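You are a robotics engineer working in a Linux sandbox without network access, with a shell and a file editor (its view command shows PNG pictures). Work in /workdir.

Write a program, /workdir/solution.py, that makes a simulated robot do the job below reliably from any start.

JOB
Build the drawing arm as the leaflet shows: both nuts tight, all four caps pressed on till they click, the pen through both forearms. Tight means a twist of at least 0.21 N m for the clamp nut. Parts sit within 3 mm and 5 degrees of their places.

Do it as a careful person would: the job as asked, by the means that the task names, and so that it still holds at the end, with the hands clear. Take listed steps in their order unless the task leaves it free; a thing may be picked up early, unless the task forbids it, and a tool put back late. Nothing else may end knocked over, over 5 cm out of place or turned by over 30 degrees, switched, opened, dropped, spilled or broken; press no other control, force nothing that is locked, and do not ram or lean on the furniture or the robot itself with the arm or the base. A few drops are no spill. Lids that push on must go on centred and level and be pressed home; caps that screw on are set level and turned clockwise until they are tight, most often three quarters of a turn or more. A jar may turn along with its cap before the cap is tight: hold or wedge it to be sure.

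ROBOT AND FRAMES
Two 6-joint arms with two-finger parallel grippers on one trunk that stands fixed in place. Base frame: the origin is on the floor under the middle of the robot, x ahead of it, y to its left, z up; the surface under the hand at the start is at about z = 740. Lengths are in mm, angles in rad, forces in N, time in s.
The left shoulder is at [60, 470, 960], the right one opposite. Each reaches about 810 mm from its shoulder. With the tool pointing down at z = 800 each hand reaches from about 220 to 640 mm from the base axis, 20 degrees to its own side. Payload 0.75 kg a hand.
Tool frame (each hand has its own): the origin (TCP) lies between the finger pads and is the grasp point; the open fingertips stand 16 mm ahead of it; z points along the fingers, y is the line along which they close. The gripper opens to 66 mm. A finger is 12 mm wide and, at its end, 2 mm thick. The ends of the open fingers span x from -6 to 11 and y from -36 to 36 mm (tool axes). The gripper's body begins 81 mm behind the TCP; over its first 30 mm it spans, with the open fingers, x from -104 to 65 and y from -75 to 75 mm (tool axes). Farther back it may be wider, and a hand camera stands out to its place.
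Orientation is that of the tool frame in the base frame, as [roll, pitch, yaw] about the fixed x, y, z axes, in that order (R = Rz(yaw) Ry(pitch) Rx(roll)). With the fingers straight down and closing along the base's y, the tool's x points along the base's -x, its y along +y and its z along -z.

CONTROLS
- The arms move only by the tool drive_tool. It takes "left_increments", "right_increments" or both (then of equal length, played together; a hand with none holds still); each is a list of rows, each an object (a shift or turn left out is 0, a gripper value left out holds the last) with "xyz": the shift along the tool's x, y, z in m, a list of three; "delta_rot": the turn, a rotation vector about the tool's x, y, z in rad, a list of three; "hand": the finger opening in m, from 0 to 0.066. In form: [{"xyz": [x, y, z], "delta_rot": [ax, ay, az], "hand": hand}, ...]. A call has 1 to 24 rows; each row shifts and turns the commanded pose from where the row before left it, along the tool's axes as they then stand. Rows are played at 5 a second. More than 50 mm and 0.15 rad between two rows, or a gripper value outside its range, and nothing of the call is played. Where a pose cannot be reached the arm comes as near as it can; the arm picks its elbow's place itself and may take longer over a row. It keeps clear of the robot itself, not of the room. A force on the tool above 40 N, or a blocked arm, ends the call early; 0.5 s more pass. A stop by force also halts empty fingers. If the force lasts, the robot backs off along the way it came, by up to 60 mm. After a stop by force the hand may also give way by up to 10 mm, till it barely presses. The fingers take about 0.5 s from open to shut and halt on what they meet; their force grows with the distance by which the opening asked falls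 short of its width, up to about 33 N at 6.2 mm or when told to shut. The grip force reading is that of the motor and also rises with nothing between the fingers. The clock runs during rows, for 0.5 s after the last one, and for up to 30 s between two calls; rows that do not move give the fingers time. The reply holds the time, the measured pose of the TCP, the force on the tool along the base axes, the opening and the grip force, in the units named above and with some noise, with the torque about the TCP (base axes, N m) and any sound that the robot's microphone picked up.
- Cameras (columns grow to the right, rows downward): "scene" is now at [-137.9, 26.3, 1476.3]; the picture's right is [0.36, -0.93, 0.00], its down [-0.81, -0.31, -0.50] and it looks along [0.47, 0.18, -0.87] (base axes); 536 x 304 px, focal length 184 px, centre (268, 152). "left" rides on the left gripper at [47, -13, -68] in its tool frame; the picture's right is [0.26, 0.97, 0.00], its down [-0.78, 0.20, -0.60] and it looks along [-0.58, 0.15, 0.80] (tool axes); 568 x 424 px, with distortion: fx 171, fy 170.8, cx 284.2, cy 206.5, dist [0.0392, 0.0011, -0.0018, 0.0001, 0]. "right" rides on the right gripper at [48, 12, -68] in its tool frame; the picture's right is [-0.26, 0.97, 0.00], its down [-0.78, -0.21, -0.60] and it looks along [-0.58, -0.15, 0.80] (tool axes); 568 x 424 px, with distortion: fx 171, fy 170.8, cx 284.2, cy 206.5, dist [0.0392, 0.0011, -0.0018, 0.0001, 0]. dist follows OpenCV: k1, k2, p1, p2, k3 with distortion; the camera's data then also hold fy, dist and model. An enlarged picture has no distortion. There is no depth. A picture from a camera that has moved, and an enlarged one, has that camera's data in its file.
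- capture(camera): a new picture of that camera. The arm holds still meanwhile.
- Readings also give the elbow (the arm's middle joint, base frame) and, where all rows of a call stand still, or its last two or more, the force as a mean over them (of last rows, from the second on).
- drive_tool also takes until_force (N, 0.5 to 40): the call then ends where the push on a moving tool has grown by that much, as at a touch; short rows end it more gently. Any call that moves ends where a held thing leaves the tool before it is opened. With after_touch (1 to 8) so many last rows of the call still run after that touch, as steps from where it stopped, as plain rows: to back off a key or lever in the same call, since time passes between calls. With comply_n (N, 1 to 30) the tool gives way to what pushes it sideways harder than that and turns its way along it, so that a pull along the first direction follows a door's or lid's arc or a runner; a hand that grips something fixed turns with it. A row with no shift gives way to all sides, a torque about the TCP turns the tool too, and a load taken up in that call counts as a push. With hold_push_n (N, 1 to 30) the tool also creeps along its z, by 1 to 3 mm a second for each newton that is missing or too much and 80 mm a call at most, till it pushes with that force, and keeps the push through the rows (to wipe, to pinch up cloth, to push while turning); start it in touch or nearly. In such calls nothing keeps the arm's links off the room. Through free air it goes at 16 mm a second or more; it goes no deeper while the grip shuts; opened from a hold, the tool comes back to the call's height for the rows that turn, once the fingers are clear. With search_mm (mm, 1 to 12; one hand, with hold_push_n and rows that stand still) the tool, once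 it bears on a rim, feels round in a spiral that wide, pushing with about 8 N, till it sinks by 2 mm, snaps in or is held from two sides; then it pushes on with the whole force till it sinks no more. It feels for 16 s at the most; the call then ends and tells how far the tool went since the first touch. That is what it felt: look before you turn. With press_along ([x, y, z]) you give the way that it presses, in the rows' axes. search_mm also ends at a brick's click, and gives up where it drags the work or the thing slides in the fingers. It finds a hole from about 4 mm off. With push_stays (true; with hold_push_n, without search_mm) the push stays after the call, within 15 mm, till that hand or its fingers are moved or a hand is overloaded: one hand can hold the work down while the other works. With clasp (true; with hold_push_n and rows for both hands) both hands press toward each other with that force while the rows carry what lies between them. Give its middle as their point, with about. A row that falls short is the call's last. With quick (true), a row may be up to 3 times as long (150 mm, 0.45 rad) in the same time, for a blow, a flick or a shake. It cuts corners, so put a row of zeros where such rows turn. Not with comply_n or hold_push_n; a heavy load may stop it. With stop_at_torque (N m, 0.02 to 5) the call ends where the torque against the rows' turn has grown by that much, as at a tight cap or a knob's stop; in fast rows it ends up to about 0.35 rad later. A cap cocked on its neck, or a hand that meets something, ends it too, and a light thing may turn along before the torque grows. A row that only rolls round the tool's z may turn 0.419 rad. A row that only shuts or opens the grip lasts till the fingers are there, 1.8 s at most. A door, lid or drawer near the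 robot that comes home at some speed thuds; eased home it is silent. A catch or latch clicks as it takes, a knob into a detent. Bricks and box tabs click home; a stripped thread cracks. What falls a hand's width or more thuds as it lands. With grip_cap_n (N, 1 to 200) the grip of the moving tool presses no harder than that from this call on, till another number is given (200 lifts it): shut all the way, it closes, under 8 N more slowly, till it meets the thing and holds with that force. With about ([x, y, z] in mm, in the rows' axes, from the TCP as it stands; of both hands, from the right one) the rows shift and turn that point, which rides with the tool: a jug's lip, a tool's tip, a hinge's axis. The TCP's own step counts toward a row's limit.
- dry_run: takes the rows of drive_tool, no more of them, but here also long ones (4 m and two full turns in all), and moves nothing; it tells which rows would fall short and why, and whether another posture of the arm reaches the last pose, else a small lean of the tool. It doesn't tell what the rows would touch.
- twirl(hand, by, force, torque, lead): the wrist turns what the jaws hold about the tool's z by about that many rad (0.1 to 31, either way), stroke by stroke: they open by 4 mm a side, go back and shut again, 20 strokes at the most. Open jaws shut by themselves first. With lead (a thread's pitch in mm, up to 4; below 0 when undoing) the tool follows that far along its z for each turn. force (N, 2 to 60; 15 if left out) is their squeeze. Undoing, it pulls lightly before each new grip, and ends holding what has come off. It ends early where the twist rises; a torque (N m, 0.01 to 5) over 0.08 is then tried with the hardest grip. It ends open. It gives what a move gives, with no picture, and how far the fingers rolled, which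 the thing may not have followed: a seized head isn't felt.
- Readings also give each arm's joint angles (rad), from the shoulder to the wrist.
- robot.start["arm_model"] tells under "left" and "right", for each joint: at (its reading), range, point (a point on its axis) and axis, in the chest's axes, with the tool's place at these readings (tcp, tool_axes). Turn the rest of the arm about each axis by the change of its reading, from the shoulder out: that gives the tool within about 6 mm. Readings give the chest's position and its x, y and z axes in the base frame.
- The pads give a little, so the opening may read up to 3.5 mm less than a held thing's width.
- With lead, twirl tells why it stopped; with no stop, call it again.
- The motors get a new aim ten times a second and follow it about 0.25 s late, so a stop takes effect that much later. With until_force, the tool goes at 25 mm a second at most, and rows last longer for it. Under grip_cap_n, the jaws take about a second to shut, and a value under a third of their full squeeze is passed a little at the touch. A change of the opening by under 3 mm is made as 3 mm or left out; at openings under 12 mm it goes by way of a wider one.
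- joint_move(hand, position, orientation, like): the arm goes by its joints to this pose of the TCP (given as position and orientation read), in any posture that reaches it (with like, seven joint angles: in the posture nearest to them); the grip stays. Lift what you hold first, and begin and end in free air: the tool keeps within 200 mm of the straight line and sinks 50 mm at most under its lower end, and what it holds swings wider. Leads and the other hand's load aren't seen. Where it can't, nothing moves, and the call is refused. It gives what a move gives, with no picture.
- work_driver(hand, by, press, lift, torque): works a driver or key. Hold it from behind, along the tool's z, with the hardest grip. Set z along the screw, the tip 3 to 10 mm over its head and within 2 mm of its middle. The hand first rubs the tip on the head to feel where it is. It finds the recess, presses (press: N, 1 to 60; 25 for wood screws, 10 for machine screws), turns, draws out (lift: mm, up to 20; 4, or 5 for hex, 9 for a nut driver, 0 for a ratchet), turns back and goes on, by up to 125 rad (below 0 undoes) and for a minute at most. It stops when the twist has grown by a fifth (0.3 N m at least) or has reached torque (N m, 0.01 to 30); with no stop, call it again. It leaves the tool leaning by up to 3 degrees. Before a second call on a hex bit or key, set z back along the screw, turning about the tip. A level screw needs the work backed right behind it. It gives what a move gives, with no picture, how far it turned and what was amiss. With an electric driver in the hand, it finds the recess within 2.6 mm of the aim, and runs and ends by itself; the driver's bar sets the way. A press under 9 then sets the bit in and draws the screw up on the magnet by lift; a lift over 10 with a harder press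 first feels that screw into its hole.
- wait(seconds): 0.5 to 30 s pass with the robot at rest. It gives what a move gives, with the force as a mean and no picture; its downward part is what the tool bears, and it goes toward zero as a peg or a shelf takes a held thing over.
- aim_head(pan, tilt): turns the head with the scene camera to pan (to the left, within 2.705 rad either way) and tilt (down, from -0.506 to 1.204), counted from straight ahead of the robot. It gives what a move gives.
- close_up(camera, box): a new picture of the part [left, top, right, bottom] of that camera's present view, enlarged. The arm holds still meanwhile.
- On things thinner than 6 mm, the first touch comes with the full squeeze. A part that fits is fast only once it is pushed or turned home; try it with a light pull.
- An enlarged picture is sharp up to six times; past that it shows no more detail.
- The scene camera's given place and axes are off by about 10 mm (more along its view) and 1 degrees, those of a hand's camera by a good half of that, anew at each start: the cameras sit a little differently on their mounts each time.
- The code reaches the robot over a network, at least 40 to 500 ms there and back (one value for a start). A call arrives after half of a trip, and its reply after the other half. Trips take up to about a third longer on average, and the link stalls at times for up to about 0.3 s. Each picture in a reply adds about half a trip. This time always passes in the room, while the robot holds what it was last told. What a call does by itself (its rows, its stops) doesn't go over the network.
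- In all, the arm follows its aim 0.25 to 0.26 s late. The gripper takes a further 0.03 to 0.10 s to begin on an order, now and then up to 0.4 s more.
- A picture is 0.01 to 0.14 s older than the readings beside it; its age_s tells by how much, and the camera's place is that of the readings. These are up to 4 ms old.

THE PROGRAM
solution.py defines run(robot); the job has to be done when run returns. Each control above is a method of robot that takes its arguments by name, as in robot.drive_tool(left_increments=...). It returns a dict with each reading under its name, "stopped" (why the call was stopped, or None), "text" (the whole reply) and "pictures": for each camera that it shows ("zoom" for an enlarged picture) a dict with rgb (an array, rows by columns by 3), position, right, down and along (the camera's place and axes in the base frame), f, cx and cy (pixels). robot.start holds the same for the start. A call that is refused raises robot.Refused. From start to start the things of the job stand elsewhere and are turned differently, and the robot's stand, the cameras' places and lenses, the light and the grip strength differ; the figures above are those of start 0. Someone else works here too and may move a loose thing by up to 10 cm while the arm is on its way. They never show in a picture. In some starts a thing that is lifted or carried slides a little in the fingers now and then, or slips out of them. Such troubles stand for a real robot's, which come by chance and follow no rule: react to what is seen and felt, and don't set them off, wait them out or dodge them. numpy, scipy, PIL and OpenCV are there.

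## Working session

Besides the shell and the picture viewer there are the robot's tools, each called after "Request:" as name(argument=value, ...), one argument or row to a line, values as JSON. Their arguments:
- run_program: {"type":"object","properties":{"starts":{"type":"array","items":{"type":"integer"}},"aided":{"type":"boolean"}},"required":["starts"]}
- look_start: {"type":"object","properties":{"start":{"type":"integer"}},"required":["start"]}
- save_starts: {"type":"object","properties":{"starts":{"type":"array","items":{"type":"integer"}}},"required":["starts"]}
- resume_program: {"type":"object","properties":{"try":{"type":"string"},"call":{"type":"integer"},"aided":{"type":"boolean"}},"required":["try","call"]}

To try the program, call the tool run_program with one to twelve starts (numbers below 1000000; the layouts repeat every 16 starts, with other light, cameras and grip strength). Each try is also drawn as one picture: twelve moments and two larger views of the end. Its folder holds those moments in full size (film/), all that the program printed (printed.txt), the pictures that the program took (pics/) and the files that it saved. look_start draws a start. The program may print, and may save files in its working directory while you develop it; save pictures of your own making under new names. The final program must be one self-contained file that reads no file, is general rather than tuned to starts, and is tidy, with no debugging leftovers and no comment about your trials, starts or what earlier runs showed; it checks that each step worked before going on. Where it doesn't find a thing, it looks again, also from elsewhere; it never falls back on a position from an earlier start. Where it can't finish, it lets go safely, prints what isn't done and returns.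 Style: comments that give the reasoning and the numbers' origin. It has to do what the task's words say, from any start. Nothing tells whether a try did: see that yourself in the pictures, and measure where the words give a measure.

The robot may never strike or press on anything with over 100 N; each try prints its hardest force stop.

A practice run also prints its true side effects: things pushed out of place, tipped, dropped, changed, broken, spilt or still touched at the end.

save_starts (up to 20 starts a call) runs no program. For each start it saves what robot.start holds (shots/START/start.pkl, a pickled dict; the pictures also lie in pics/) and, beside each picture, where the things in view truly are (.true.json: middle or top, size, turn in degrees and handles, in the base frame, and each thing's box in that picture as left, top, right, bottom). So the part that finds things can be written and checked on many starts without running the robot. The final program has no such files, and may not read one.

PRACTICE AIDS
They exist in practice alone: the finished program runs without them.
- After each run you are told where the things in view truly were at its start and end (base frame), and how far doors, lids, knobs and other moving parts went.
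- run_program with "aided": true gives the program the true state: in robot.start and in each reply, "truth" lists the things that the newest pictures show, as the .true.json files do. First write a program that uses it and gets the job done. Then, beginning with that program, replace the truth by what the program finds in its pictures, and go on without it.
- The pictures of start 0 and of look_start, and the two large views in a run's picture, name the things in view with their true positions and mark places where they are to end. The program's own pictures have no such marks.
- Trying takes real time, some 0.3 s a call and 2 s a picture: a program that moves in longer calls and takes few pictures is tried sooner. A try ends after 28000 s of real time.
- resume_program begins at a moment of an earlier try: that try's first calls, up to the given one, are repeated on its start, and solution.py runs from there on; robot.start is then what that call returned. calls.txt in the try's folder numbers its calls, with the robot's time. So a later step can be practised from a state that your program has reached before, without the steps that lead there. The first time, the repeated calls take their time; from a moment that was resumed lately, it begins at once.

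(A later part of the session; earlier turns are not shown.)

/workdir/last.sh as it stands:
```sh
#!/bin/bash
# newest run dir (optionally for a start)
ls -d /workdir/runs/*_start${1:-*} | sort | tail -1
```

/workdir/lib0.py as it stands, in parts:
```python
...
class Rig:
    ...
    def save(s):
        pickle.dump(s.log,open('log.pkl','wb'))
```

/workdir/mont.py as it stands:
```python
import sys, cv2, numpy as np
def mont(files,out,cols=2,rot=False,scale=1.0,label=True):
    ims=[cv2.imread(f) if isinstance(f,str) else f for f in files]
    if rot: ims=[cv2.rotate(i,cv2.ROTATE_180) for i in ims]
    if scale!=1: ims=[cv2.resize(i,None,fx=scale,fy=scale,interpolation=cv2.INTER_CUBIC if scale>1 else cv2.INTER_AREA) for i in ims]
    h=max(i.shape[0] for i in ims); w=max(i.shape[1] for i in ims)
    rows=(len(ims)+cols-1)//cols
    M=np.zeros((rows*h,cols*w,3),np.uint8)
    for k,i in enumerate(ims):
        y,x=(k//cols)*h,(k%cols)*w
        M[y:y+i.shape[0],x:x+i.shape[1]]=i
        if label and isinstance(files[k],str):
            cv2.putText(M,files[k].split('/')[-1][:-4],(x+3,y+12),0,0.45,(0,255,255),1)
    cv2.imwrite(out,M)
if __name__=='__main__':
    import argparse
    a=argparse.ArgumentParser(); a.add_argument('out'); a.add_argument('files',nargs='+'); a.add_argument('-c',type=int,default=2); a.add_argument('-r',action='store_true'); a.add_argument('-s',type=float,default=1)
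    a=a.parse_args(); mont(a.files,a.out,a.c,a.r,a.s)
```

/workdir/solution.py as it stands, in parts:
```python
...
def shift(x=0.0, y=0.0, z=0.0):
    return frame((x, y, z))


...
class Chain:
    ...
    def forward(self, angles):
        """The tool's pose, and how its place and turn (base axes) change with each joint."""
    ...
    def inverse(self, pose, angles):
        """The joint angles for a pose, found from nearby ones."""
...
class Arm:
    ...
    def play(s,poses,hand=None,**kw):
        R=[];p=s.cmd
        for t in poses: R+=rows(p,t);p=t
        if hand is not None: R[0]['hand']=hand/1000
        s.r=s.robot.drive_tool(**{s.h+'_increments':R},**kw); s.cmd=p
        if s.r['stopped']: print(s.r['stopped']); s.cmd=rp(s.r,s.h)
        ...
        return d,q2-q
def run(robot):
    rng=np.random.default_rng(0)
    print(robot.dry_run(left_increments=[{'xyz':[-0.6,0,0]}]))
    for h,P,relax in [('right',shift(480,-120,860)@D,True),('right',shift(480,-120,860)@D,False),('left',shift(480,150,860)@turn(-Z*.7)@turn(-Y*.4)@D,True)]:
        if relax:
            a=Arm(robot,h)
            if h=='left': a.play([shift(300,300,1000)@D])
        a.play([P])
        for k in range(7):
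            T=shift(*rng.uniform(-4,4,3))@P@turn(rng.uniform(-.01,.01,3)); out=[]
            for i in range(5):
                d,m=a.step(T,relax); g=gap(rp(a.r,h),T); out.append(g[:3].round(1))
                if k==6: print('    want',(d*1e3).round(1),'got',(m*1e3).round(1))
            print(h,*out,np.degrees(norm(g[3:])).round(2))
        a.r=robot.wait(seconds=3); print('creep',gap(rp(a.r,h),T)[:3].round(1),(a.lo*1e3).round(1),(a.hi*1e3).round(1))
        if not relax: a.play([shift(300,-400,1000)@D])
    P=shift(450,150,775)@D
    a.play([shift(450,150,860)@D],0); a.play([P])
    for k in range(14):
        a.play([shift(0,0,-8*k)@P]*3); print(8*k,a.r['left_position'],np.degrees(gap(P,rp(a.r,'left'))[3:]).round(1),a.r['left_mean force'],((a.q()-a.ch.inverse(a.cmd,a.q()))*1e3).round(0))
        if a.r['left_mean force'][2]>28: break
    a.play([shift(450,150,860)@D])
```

```bash
cd /workdir; head -c 5000 $(./last.sh)/printed.txt | sed 's/  */ /g' | head -24
```

```text
{'stopped': None, 'text': 'left hand would fall short: row 1 (row 1: the arm is stretched; short by 551.0 mm and 0.0 rad; no clear posture reaches the last pose from here)', 'left hand would fall short': 'row 1 (row 1: the arm is stretched; short by 551.0 mm and 0.0 rad; no clear posture reaches the last pose from here)', 'pictures': {}}
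right [-0.9 1.9 1.2] [ 0.7 -0. 2.6] [0.2 0.2 2.5] [-0.6 0.4 -3.4] [0.9 1.1 0.6] 0.13
right [-0.2 2.2 2.1] [-0.5 -1.3 -1.2] [-0. 0.2 -1.8] [-0.1 1.2 0.3] [ 0.2 -1.2 2.8] 0.16
right [ 1. -1. -1.6] [0.3 1. 1.3] [0.6 0.3 0. ] [ 0.3 0.5 -0.6] [0.8 0.5 0.5] 0.2
right [-0.7 -0.3 -0.2] [ 0.4 -0. -0.6] [ 0.5 -0.4 -0.3] [-0.3 0.4 1. ] [-1.1 0.3 0.9] 0.25
right [-0.4 0.3 -1. ] [ 0.5 -0.1 -0.7] [-1.2 -0. -0.2] [ 0.2 -0.3 1.6] [ 0.6 -0.1 -0. ] 0.22
right [-0.7 0. -1. ] [ 0.5 -0.7 0.2] [-0.4 -0.8 -1.9] [-0.2 0.4 1. ] [-0.6 -0.5 -3.2] 0.25
 want [ 5.5 -0.9 -9.1 5.7 9.8 2.2] got [ 6.2 -0.8 -4.7 5.1 6.5 5.1]
 want [-0.7 -0.1 -4.4 0.6 3.3 -2.8] got [-0.7 0.5 -8.5 -1.1 3.6 -2.5]
 want [-0.1 -0.6 4. 1.7 -0.3 -0.4] got [-0.3 -2.1 5.2 2.9 -2.9 1. ]
 want [ 0.3 1.4 -1.2 -1.2 2.7 -1.4] got [ 0.5 -0. 0.4 3.3 3.4 2. ]
 want [-0.2 1.5 -1.6 -4.5 -0.8 -3.4] got [-0.5 1.1 -3.1 -5.1 2.3 -5.6]
right [0.6 0.1 1.4] [-0.9 -0.4 -0.8] [-0.2 -0.3 -0.4] [ 1. -0.5 -0.3] [-0. 0.3 -0.6] 0.14
creep [-0. 0.2 1.2] [-3.5 -2.4 -9.1 -7.4 5.3 -4.2] [ 3.6 36.6 -0.4 0.3 11.8 0.7]
right [-0.5 1.5 2.2] [-0.1 -0.8 0.7] [-0. 0.4 -0.8] [1.6 0.7 3.1] [-1.1 -0.7 1. ] 0.17
right [ 0.8 -0. -1.6] [-0. 0.3 1. ] [0.2 0.8 1.8] [-0.7 0.5 -0.6] [ 0.2 -0.6 -1.4] 0.26
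right [-1.1 -0.4 -2.8] [-0.5 -0.4 0.5] [1.1 0.5 0.6] [0.5 0.2 0.4] [-0.1 -0.3 -0.2] 0.1
right [ 0.3 -0.1 -1. ] [0.6 0.3 0.7] [-0.2 0.9 0.1] [-0.5 -0.6 1. ] [-0.9 -0.2 -0.5] 0.16
right [ 1. 0.8 -0.3] [ 0.6 0.3 -0.3] [ 0.1 -0.3 0.6] [-0.6 -0.8 -0.1] [ 0.2 0.3 -0.2] 0.12
right [-0.6 0.1 -0.7] [-0.4 0.3 0.2] [-0.3 -1.3 -1.2] [ 0.1 -0.2 -1.2] [-0.4 0.5 -0.2] 0.05
 want [ -8.3 1. -8.2 -2.2 7.2 -12.7] got [ -8.3 5.1 -11.9 -0.5 11.2 -8.1]
 want [-0. -4.1 3.7 -1.6 -4.1 -4.6] got [-0.3 -0.8 0.6 -3.6 -0.7 -6.5]
 want [ 0.2 -3.3 3.2 1.9 -3.3 1.9] got [-0.4 -5.1 3.1 5.7 -2.6 3.4]
 want [ 0.6 1.8 0.1 -3.7 -0.7 -1.4] got [ 0.8 2.3 1.6 -4.6 -2.7 -3.2]
```

```bash
cd /workdir; python3 - <<'E'
s=open('solution.py').read()
s=s[:s.index('def run(robot)')]
open('lib1.py','w').write(s)
s+='''
def run(robot):
    h='right'; a=Arm(robot,h); P=shift(480,-120,860)@D
    a.play([P]); q0=a.ch.inverse(P,a.q()); out=[]
    sc=np.array([1,2,1.5,1,1,1])
    for k in list(np.arange(0,25,.5))+list(np.arange(25,-8,-.5)):
        qc=q0+sc*k*1e-3; a.play([a.ch.forward(qc)[0]])
        out.append(np.r_[a.r['clock'],qc-q0,a.q()-q0,a.r[h+'_contact_force']])
    np.save('st.npy',np.array(out))
'''
open('solution.py','w').write(s)
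E
cat > plot.py <<'E'
import cv2,numpy as np
def plot(series,w=600,h=400,title=''):
    im=np.full((h,w,3),255,np.uint8)
    xs=np.concatenate([s[0] for s in series]);ys=np.concatenate([s[1] for s in series])
    x0,x1,y0,y1=xs.min(),xs.max()+1e-9,ys.min(),ys.max()+1e-9
    for k,(x,y) in enumerate(series):
        p=np.c_[20+(x-x0)/(x1-x0)*(w-40),h-20-(y-y0)/(y1-y0)*(h-40)].astype(np.int32)
        c=[(255,0,0),(0,0,255),(0,150,0),(0,0,0),(200,0,200),(0,150,200)][k%6]
        cv2.polylines(im,[p],False,c,1,cv2.LINE_AA)
        for q in p: cv2.circle(im,tuple(int(v) for v in q),2,c,-1)
    cv2.putText(im,f'{title} x {x0:.1f}..{x1:.1f} y {y0:.1f}..{y1:.1f}',(5,14),0,.5,(0,0,0),1)
    return im
E
```

```text
(no output)
```

Request:
run_program(
  starts=[12],
)

```text
start 12: the program ran to its end; ended at 115 s after 117 calls; force stops 0; side effects: none; picture: runs/009_start12/film.png
truly, at the start (base frame, mm): drawing slate middle [315.0, 150.0, 761.0], turned -90.0 degrees; servo motor middle [408.0, 54.0, 780.0], turned -128.0 degrees; upper arm middle [435.0, 247.0, 768.0], turned -90.0 degrees; spacer ring middle [265.0, -250.0, 755.0], turned 60.0 degrees; footed forearm middle [515.0, 231.0, 775.0], turned -90.0 degrees; servo motor middle [282.0, -295.0, 780.0], turned 66.0 degrees; upper arm middle [380.0, 247.0, 768.0], turned -90.0 degrees; spacer ring middle [370.0, -400.0, 755.0], turned -90.0 degrees; plain forearm middle [445.0, -354.0, 763.0], turned -90.0 degrees; clamp bar middle [525.0, -340.0, 762.0], turned -90.0 degrees; felt pen middle [524.0, -470.0, 802.0], turned -90.0 degrees; shaft cap middle [312.0, 37.0, 756.0], turned 130.0 degrees; elbow cap middle [305.0, -400.0, 756.0], turned -90.0 degrees; clamp nut middle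 [497.0, 64.0, 757.0], turned -64.0 degrees; elbow cap middle [374.0, -558.0, 746.0], turned 37.0 degrees; clamp nut middle [445.0, -470.0, 757.0], turned -90.0 degrees
truly, at the end (base frame, mm): drawing slate middle [315.0, 150.0, 761.0], turned -90.0 degrees; servo motor middle [408.0, 54.0, 780.0], turned -128.0 degrees; upper arm middle [435.0, 247.0, 768.0], turned -90.0 degrees; spacer ring middle [265.0, -250.0, 755.0], turned 60.0 degrees; footed forearm middle [515.0, 231.0, 775.0], turned -90.0 degrees; servo motor middle [282.0, -295.0, 780.0], turned 66.0 degrees; upper arm middle [380.0, 247.0, 768.0], turned -90.0 degrees; spacer ring middle [370.0, -400.0, 755.0], turned -90.0 degrees; plain forearm middle [445.0, -354.0, 763.0], turned -90.0 degrees; clamp bar middle [525.0, -340.0, 762.0], turned -90.0 degrees; felt pen middle [524.0, -470.0, 802.0], turned -90.0 degrees; shaft cap middle [312.0, 37.0, 756.0], turned 130.0 degrees; elbow cap middle [305.0, -400.0, 756.0], turned -90.0 degrees; clamp nut middle [497.0, 64.0, 757.0], turned -64.0 degrees; clamp nut middle [445.0, -470.0, 757.0], turned -90.0 degrees; plotter base middle [423.0, -100.0, 784.0], turned -90.0 degrees
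```

```bash
cd /workdir; python3 - <<E
import numpy as np
from plot import plot
from mont import mont
d=np.load('$(./last.sh)/st.npy')
mont([plot([(d[:,1+j]*1e3,d[:,7+j]*1e3)],title=f'J{j}') for j in range(6)],'v/a.png',3)
E
```

```text
(no output)
```

View /workdir/v/a.png

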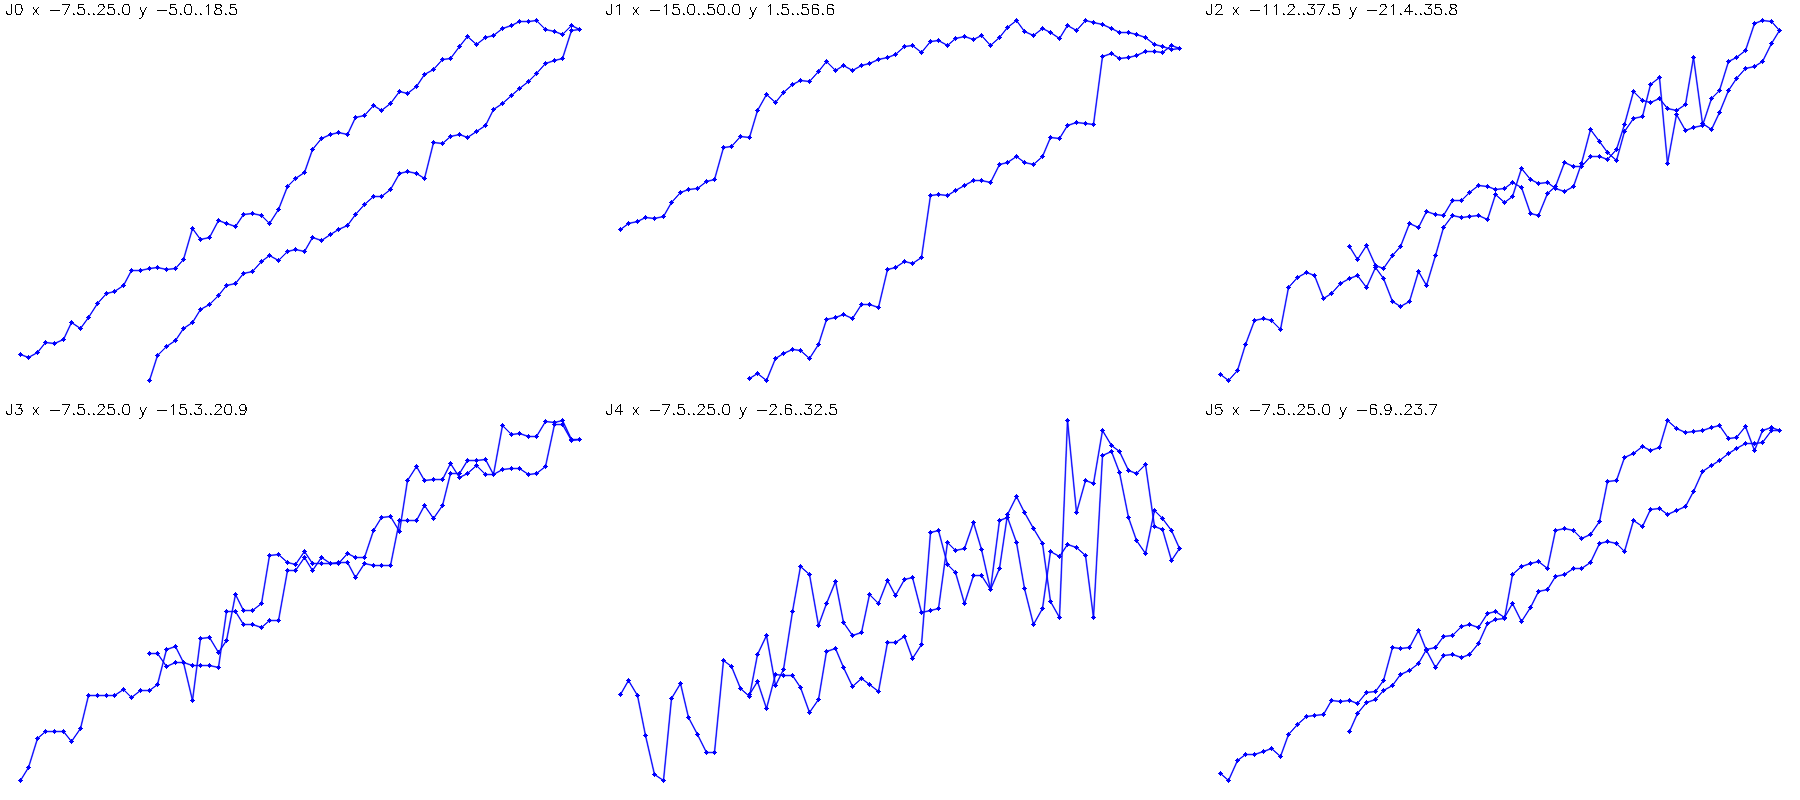

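```bash
cd /workdir; ls; wc -l src/*.py *.py; cat src/a_geom.py
```

```text
an1.py
an2.py
ba0.py
dev.py
last.sh
lib0.py
lib1.py
m_base.py
m_parts.py
mont.py
pics
plot.py
runs
shots
solution.py
src
start0
tri.py
v
  176 src/a_geom.py
  134 src/b_vision.py
   15 src/c_kit.py
   41 src/d_arm.py
   20 an1.py
   19 an2.py
   42 ba0.py
   55 dev.py
   58 lib0.py
  252 lib1.py
   30 m_base.py
   40 m_parts.py
   18 mont.py
   12 plot.py
  261 solution.py
   12 tri.py
 1185 total
import cv2
import numpy as np
from scipy.optimize import least_squares
from scipy.spatial.transform import Rotation

# ----------------------------------------------------------------------------------------------
# Poses: 4 x 4 matrices, lengths in mm.
# ----------------------------------------------------------------------------------------------

X, Y, Z = np.eye(3)
inv = np.linalg.inv
rad = np.radians


def norm(v):
    return float(np.linalg.norm(v))


def unit(v):
    return v / np.maximum(np.linalg.norm(v, axis=-1, keepdims=True), 1e-12)


def wrap(angle, period=2 * np.pi):
    return (angle + period / 2) % period - period / 2


def frame(place=(0, 0, 0), axes=np.eye(3)):
    pose = np.eye(4)
    pose[:3, :3], pose[:3, 3] = axes, place
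    return pose


def shift(x=0.0, y=0.0, z=0.0):
    return frame((x, y, z))


def turn(vector):
    return frame(axes=Rotation.from_rotvec(vector).as_matrix())


def flat(x, y, z, yaw=0.0):
    """The pose of something that stands level."""
    return shift(x, y, z) @ turn(Z * yaw)


def at(pose, points):
    return np.asarray(points, float) @ pose[:3, :3].T + pose[:3, 3]


def yaw_of(pose):
    return float(np.arctan2(pose[1, 0] - pose[0, 1], pose[0, 0] + pose[1, 1]))


def tilt_of(pose):
    return float(np.arccos(np.clip(pose[2, 2], -1, 1)))


def twist(pose):
    """A pose as six numbers: its shift and its rotation vector."""
    return np.r_[pose[:3, 3], Rotation.from_matrix(pose[:3, :3]).as_rotvec()]


def untwist(six):
    return frame(six[:3], Rotation.from_rotvec(six[3:]).as_matrix())


def swing(a, b):
    """The shortest turn that takes direction a to direction b."""
    axis = np.cross(a, b)
    return turn(unit(axis) * np.arctan2(norm(axis), a @ b))


# ----------------------------------------------------------------------------------------------
# Shapes: solids that hide things, and edges that a camera can see.
# ----------------------------------------------------------------------------------------------

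class Shape:
    """A rigid thing made of convex blocks and upright cylinders, in its own frame."""

    def __init__(self, spacing=1.5):
        self.spacing = spacing
        self.blocks, self.cylinders = [], []
        # One row a sample: point, tangent, the normals of the two faces that meet there, rounding.
        self.edges = np.zeros((0, 13))
        self.corners = np.zeros((0, 3))

    def _add(self, points, *rest):
        n = len(points)
        columns = [np.broadcast_to(c, (n, 3)) for c in rest[:3]] + [np.full((n, 1), rest[3])]
        self.edges = np.vstack([self.edges, np.hstack([points] + columns)])

    def line(self, a, b, face1, face2, rounding=0.0):
        a, b = np.asarray(a, float), np.asarray(b, float)
        n = max(2, int(round(norm(b - a) / self.spacing)))
        steps = (np.arange(n)[:, None] + 0.5) / n
        self._add(a + steps * (b - a), unit(b - a), face1, face2, rounding)
        return self

    def rim(self, x, y, z, radius, up=1, hole=False, rounding=0.0):
        n = max(20, int(2 * np.pi * radius / self.spacing))
        angle = np.arange(n) * 2 * np.pi / n
        out = np.c_[np.cos(angle), np.sin(angle), 0 * angle]
        self._add([x, y, z] + radius * out, np.cross(Z, out), up * Z, -out if hole else out, rounding)
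        return self

    def box(self, xs, ys, zs, rounding=0.0, pose=np.eye(4), solid=True):
        limits = np.sort(np.array([xs, ys, zs], float), axis=1)
        axes = pose[:3, :3].T
        for k in range(3):
            i, j = (k + 1) % 3, (k + 2) % 3
            for si in (0, 1):
                for sj in (0, 1):
                    ends = np.zeros((2, 3))
                    ends[:, k] = limits[k] + [rounding, -rounding]
                    ends[:, i], ends[:, j] = limits[i, si], limits[j, sj]
                    self.line(*at(pose, ends), axes[i] * (2 * si - 1), axes[j] * (2 * sj - 1), rounding)
        corners = at(pose, np.array(np.meshgrid(*limits)).reshape(3, -1).T)
        if solid:
            normals = np.vstack([axes, -axes])
            self.blocks.append((normals, (corners @ normals.T).max(0)))
            self.corners = np.vstack([self.corners, corners])
        return self

    def cylinder(self, x, y, radius, z0, z1, rounding=0.0):
        self.cylinders.append((x, y, radius, z0, z1))
        angle = np.arange(8) * np.pi / 4
        ring = np.c_[x + radius * np.cos(angle), y + radius * np.sin(angle)]
        self.corners = np.vstack([self.corners] + [np.c_[ring, np.full(8, z)] for z in (z0, z1)])
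        return self.rim(x, y, z0, radius, -1, rounding=rounding).rim(x, y, z1, radius, rounding=rounding)

    def hides(self, points, eye, margin):
        """Which points this shape, grown by the margin, hides from the eye (all in its frame)."""
        way = eye - points
        hidden = np.zeros(len(points), bool)
        with np.errstate(divide='ignore', invalid='ignore'):
            for normals, offsets in self.blocks:
                rate = way @ normals.T + 1e-12
                t = (offsets + margin - points @ normals.T) / rate
                hidden |= np.where(rate < 0, t, 0).max(1).clip(0) < np.where(rate > 0, t, 1).min(1).clip(None, 1)
            for x, y, radius, z0, z1 in self.cylinders:
                off = points[:, :2] - [x, y]
                a, b = (way[:, :2] ** 2).sum(1) + 1e-12, (off * way[:, :2]).sum(1)
                root = np.sqrt(b * b - a * ((off ** 2).sum(1) - (radius + margin) ** 2))
                ends = np.sort((np.array([z0 - margin, z1 + margin]) - points[:, 2:]) / (way[:, 2:] + 1e-12))
                hidden |= (np.maximum((-b - root) / a, ends[:, 0]).clip(0)
                           < np.minimum((-b + root) / a, ends[:, 1]).clip(None, 1))
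        return hidden

    def seen_edges(self, eye):
        """The edge samples that face the eye: points, tangents, and whether each is on the outline."""
        point, tangent, face1, face2 = np.split(self.edges[:, :12], 4, axis=1)
        rounding = self.edges[:, 12:]
        sight = unit(eye - point)
        front1, front2 = (face1 * sight).sum(1) > 0.03, (face2 * sight).sum(1) > 0.03
        outline = front1 ^ front2
        middle = unit(face1 + face2)
        across = unit(np.cross(tangent, sight))
        flip = np.where((across * middle).sum(1, keepdims=True) < 0, -1, 1)
        # A rounded edge shows where the line of sight grazes it, or else at its middle.
        point = point - rounding * (face1 + face2 - np.where(outline[:, None], across * flip, middle))
        keep = front1 | front2
        points, tangents, outlines = [point[keep]], [(tangent * flip)[keep]], [outline[keep]]
        for x, y, radius, z0, z1 in self.cylinders:
            off = eye[:2] - [x, y]
            n = int((z1 - z0) / self.spacing)
            if norm(off) > radius and n > 1:
                for side in (1, -1):
                    angle = np.arctan2(off[1], off[0]) + side * np.arccos(radius / norm(off))
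                    height = z0 + (np.arange(n) + 0.5) / n * (z1 - z0)
                    points.append(np.c_[np.full((n, 2), [x, y] + radius * np.array([np.cos(angle), np.sin(angle)])),
                                        height])
                    tangents.append(np.tile(side * Z, (n, 1)))
                    outlines.append(np.ones(n, bool))
        point, tangent, outline = np.vstack(points), np.vstack(tangents), np.concatenate(outlines)
        keep = ~self.hides(point, eye, -0.45)
        return point[keep], tangent[keep], outline[keep]
```

```bash
cd /workdir; cat src/b_vision.py src/c_kit.py src/d_arm.py; cat dev.py
```

```text
# ----------------------------------------------------------------------------------------------
# Pictures, and fitting shapes to the edges in them.
# ----------------------------------------------------------------------------------------------

class View:
    """One enlarged (so undistorted) picture with its camera's pose."""

    def __init__(self, picture):
        self.rgb = picture['rgb']
        self.f, self.centre = picture['f'], np.array([picture['cx'], picture['cy']])
        self.size = np.array(self.rgb.shape[1::-1])
        self.pose = camera_pose(picture)
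        self.smooth = cv2.GaussianBlur(self.rgb.astype(np.float32), (0, 0), 0.8)

    def pixels(self, points):
        """Pixel places of points given in the camera's frame."""
        return self.centre + self.f * points[..., :2] / np.maximum(points[..., 2:], 1.0)

    def project(self, points):
        return self.pixels(at(inv(self.pose), points))

    def on_level(self, pixel, height):
        """Where the rays through these pixels meet a level plane."""
        pixel = np.asarray(pixel, float)
        way = np.concatenate([(pixel - self.centre) / self.f, np.ones_like(pixel[..., :1])], -1) @ self.pose[:3, :3].T
        return self.pose[:3, 3] + way * (height - self.pose[2, 3]) / way[..., 2:]

    def inside(self, pixel, margin=3):
        return ((pixel > margin) & (pixel < self.size - 1 - margin)).all(-1)

    def sample(self, pixel, image=None):
        pixel = pixel.astype(np.float32)
        return cv2.remap(self.smooth if image is None else image, pixel[..., 0], pixel[..., 1],
                         cv2.INTER_LINEAR, borderMode=cv2.BORDER_REPLICATE)


def camera_pose(picture):
    axes = np.array([picture['right'], picture['down'], picture['along']]).T
    return frame(picture['position'], Rotation.from_matrix(axes).as_matrix())


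def edge_samples(view, shape, pose, blockers=()):
    """Visible edge samples: points in the shape's frame, pixels, outward pixel normals, outline flags."""
    to_camera = inv(view.pose) @ pose
    point, tangent, outline = shape.seen_edges(inv(to_camera)[:3, 3])
    seen = at(to_camera, point)
    pixel = view.pixels(seen)
    along = view.pixels(at(to_camera, point + 0.1 * tangent)) - pixel
    # An edge that points nearly at the camera is too short in the picture to be measured.
    keep = view.inside(pixel) & (seen[:, 2] > 10) & (np.linalg.norm(along, axis=1) > 0.025 * view.f / seen[:, 2])
    for other, other_pose, margin in blockers:
        index = np.flatnonzero(keep)
        keep[index] = ~other.hides(at(inv(other_pose) @ pose, point[index]),
                                   at(inv(other_pose), view.pose[:3, 3]), margin)
    normal = unit(along[:, ::-1] * [-1, 1])
    return point[keep], pixel[keep], normal[keep], outline[keep]


def edge_candidates(view, pixel, normal, reach):
    """The four clearest colour steps along each normal: their offsets (px) and strengths (0 to 1)."""
    offsets = np.arange(-reach - 2, reach + 3, 1.0)
    line = pixel[:, None] + offsets[:, None] * normal[:, None]
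    side = normal[:, None, ::-1] * [1, -1]
    colour = sum(view.sample(line + k * side) for k in (-1.5, 0, 1.5)) / 3
    step = np.linalg.norm(colour[:, 2:] - colour[:, :-2], axis=2)
    # Steps in a dark place are smaller, so they are measured against the brightness there.
    contrast = step / (colour[:, 1:-1].mean(2) + 40)
    a, b, c = step[:, :-2], step[:, 1:-1], step[:, 2:]
    peak = (b > a) & (b >= c)
    strength = np.where(peak, contrast[:, 1:-1], 0)
    place = offsets[2:-2] + 0.5 * (a - c) / np.minimum(a - 2 * b + c, -1e-6)
    best = np.argsort(-strength, axis=1)[:, :4]
    strength = np.take_along_axis(strength, best, 1)
    return np.take_along_axis(place, best, 1), np.clip((strength - 0.03) / 0.15, 0, 1)


def fit(sights, pose, spread, reaches=(8, 4, 3), prior=None):
    """Refines the pose of a rigid group so that its edges lie on the pictures' edges.

    sights: (view, shape, the shape's pose in the group, blockers) for each shape and picture.
    spread: the doubt of the prior pose along and about the group's axes (mm, rad).
    Returns the pose and the share of the edge samples that found an edge within about a pixel.
    """
    prior = pose if prior is None else prior
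    stiffness = np.diag(1 / np.square(np.maximum(spread, 1e-5)))
    share = 0.0
    for reach in reaches:
        matches = []
        for view, shape, offset, blockers in sights:
            point, pixel, normal, _ = edge_samples(view, shape, pose @ offset, blockers)
            if len(point):
                matches.append((view, at(offset, point), pixel, normal) + edge_candidates(view, pixel, normal, reach))
        if not matches:
            return pose, 0.0
        for width in np.geomspace(max(reach / 2, 1.0), max(reach / 5, 0.6), 5):
            hessian, gradient = stiffness.copy(), stiffness @ twist(inv(pose) @ prior)
            hits = []
            for view, point, pixel, normal, place, strength in matches:
                to_camera = inv(view.pose) @ pose
                seen = at(to_camera, point)
                miss = place - ((view.pixels(seen) - pixel) * normal).sum(1, keepdims=True)
                weight = strength * np.exp(-0.5 * (miss / width) ** 2)
                hits.append(((strength > 0.05) & (np.abs(miss) < 1.3)).any(1))
                weight /= weight.sum(1, keepdims=True) + 0.15
                slope = np.c_[normal, -(normal * seen[:, :2]).sum(1) / seen[:, 2]] * view.f / seen[:, 2:]
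                slope = slope @ to_camera[:3, :3]
                jacobian = np.c_[slope, np.cross(point, slope)]
                # Neighbouring samples share their errors, so each counts as if good to 2 px only.
                hessian += jacobian.T @ (jacobian * weight.sum(1, keepdims=True)) / (2 * max(width, 1)) ** 2
                gradient += jacobian.T @ (weight * miss).sum(1) / (2 * max(width, 1)) ** 2
            pose = pose @ untwist(np.linalg.solve(hessian, gradient))
            share = float(np.concatenate(hits).mean())
    return pose, share


def slide(view, samples, reach):
    """The picture shift (px) that lays the samples best on edges of their own direction, and its score."""
    pixel, normal = samples
    step = 1 if reach < 16 else 2
    small = cv2.resize(view.smooth, None, fx=1 / step, fy=1 / step, interpolation=cv2.INTER_AREA)
    across, down = (cv2.Sobel(small, -1, *order) / 4 for order in ((1, 0), (0, 1)))
    level = small.mean(2) + 40
    n = int(reach / step)
    score = np.zeros((2 * n + 1, 2 * n + 1), np.float32)
    sector = np.round(np.arctan2(normal[:, 1], normal[:, 0]) * 8 / np.pi).astype(int) % 8
    for k in np.unique(sector):
        c, s = np.cos(k * np.pi / 8), np.sin(k * np.pi / 8)
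        response = np.linalg.norm(c * across + s * down, axis=2) - np.linalg.norm(c * down - s * across, axis=2)
        response = cv2.dilate(np.clip(response / level / 0.2, 0, 1).astype(np.float32), np.ones((3, 3)))
        response = np.pad(cv2.GaussianBlur(response, (0, 0), 1.2), n + 1)
        for u, v in np.round((pixel[sector == k] + 0.5) / step + 0.5).astype(int):
            score += response[v:v + 2 * n + 1, u:u + 2 * n + 1]
    v, u = np.unravel_index(score.argmax(), score.shape)
    return np.array([u - n, v - n]) * step, float(score.max() / max(len(pixel), 1))
def base_shape():
    shape = Shape().box((-117.5, 117.5), (-100, 100), (2, 10), 0.8).box((90, 114), (-40, 40), (10, 22), 1.5)
    for side in (1, -1):
        y = side * 57.2
        shape.cylinder(67, y, 7, 10, 45.2).cylinder(67, y, 4, 45.2, 68.1).rim(67, y, 69, 3)
        pocket = shift(52.7, side * 30.1)
        shape.box((-23.4, 23.4), (-13.35, 13.35), (10, 22), 0.3, pocket, solid=False)
        for k in (1, -1):
            shape.line(*at(pocket, [(-20.4, k * 10.4, 22), (20.4, k * 10.4, 22)]), Z, -k * Y)
            shape.line(*at(pocket, [(k * 20.4, -10.4, 22), (k * 20.4, 10.4, 22)]), Z, -k * X)
            shape.blocks += Shape().box((-23.4, 23.4), (k * 10.4, k * 13.35), (10, 22), 0, pocket).blocks
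            shape.blocks += Shape().box((k * 20.4, k * 23.4), (-13.35, 13.35), (10, 22), 0, pocket).blocks
            shape.box((-76.2 + k * 28.8, -76.2 + k * 33.8), (side * 30.2, side * 50), (10, 14), 0.3)
        shape.box((-96.1, -56.3), (side * 55.9, side * 60.9), (10, 14), 0.3)
    return shape
class Chain:
    """An arm's six joints, from the robot's own arm model (its third joint is a dummy)."""

    def __init__(self, model, chest):
        used = [0, 1, 3, 4, 5, 6]
        self.zero = np.array(model['at'])[used]
        self.range = np.array(model['range'])[used]
        self.points = at(chest, np.array(model['point'])[used])
        self.axes = unit(np.array(model['axis'])[used] @ chest[:3, :3].T)
        self.tool = chest @ frame(model['tcp'], Rotation.from_matrix(np.array(model['tool_axes']).T).as_matrix())
        self.shoulder = self.points[1]
        self.hand_length = norm(self.tool[:3, 3] - self.points[4])

    def forward(self, angles):
        """The tool's pose, and how its place and turn (base axes) change with each joint."""
        pose, points, axes = np.eye(4), [], []
        turns = Rotation.from_rotvec(self.axes * (angles - self.zero)[:, None]).as_matrix()
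        for point, axis, spin in zip(self.points, self.axes, turns):
            points.append(at(pose, point))
            axes.append(pose[:3, :3] @ axis)
            pose = pose @ frame(point - spin @ point, spin)
        pose = pose @ self.tool
        return pose, np.hstack([np.cross(axes, pose[:3, 3] - points), axes]).T

    def inverse(self, pose, angles):
        """The joint angles for a pose, found from nearby ones."""
        scale = np.array([1, 1, 1, 200, 200, 200])
        for _ in range(40):
            now, jacobian = self.forward(angles)
            miss = gap(now, pose) * scale
            if norm(miss) < 0.005:
                break
            jacobian = jacobian * scale[:, None]
            step = np.linalg.solve(jacobian.T @ jacobian + np.eye(6), jacobian.T @ miss)
            angles = angles + step / max(1, np.abs(step).max() / 0.3)
        return angles


def gap(a, b):
    """The shift and the turn, both in base axes, that lead from pose a to pose b."""
    return np.r_[b[:3, 3] - a[:3, 3], Rotation.from_matrix(b[:3, :3] @ a[:3, :3].T).as_rotvec()]
import pickle, sys, glob
for f in ['a_geom','b_vision','c_kit','d_arm']: exec(open(f'/workdir/src/{f}.py').read())
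from mont import mont
def draw(view,items,scale=1,rot=True):
    im=cv2.resize(view.rgb[...,::-1].copy(),None,fx=scale,fy=scale,interpolation=cv2.INTER_CUBIC)
    for it in items:
        sh,pose=it[:2]; bl=it[2] if len(it)>2 else ()
        _,px,n,o=edge_samples(view,sh,pose,bl)
        for p,oo in zip(px,o):
            q=tuple(int(round(v)) for v in (p+.5)*scale-.5)
            cv2.circle(im,q,0 if scale<2 else 1,(255,0,255) if oo else (0,0,255),-1)
    return cv2.rotate(im,cv2.ROTATE_180) if rot else im
def refine(make,dims,views,poses,free,reaches=(6,4,3,2),spread=(30,30,30,.1,.1,.1),blockers=None):
    """alternate pose fit and dimension fit (numeric)"""
    dims=dict(dims)
    for reach in reaches:
        sh=make(**dims)
        poses=[fit([(v,sh,np.eye(4),())],p,spread,(reach,reach))[0] for v,p in zip(views,poses)]
        H=np.zeros((len(free)+6*len(views),)*2); g=np.zeros(len(H))
        for k,(v,p) in enumerate(zip(views,poses)):
            pt,px,n,o=edge_samples(v,sh,p)
            pl,st=edge_candidates(v,px,n,reach)
            w=st*np.exp(-.5*(pl/max(reach/3,.7))**2); w/=w.sum(1,keepdims=True)+.15
            J=np.zeros((len(pt),len(H)))
            for j,name in enumerate(free):
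                d=dict(dims); d[name]+=0.02
                pt2,px2,_,_=edge_samples(v,make(**d),p)
                from scipy.spatial import cKDTree
                dist,idx=cKDTree(pt2).query(pt)
                J[:,j]=np.where(dist<0.1,((px2[idx]-px)*n).sum(1)/0.02,0)
            for j in range(6):
                e=np.zeros(6); e[j]=1e-3 if j<3 else 1e-5
                J[:,len(free)+6*k+j]=((v.project(at(p@untwist(e),pt))-px)*n).sum(1)/e[j]
            H+=J.T@(J*w.sum(1,keepdims=True)); g+=J.T@(w*pl).sum(1)
        H+=np.diag([1.]*len(free)+list(1/np.square(spread))*len(views))
        x=np.linalg.solve(H,g)
        for j,name in enumerate(free): dims[name]+=x[j]
        poses=[p@untwist(x[len(free)+6*k:][:6]) for k,p in enumerate(poses)]
    sd=np.sqrt(np.diag(np.linalg.inv(H)))
    print(' '.join(f'{n}={dims[n]:.2f}({sd[j]*.5:.2f})' for j,n in enumerate(free)))
    return dims,poses
def coarse(v,sh,p,reach=60):
    best=None
    for sc in (0.94,0.97,1,1.03,1.06):
        c=at(p,sh.corners.mean(0)); q=frame((c-v.pose[:3,3])*(sc-1))@p
        _,px,n,o=edge_samples(v,sh,q)
        d,s=slide(v,(px,n),reach)
        z=at(inv(v.pose),at(q,sh.corners.mean(0)))[2]
        q=frame(v.pose[:3,:3]@np.r_[d*z/v.f,0])@q
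        q,share=fit([(v,sh,np.eye(4),())],q,(20,20,20,.04,.04,.04))
        if best is None or share>best[0]: best=(share,q)
    return best[1]
def defaults(make):
    import inspect
    return {k:v.default for k,v in inspect.signature(make).parameters.items()}
```

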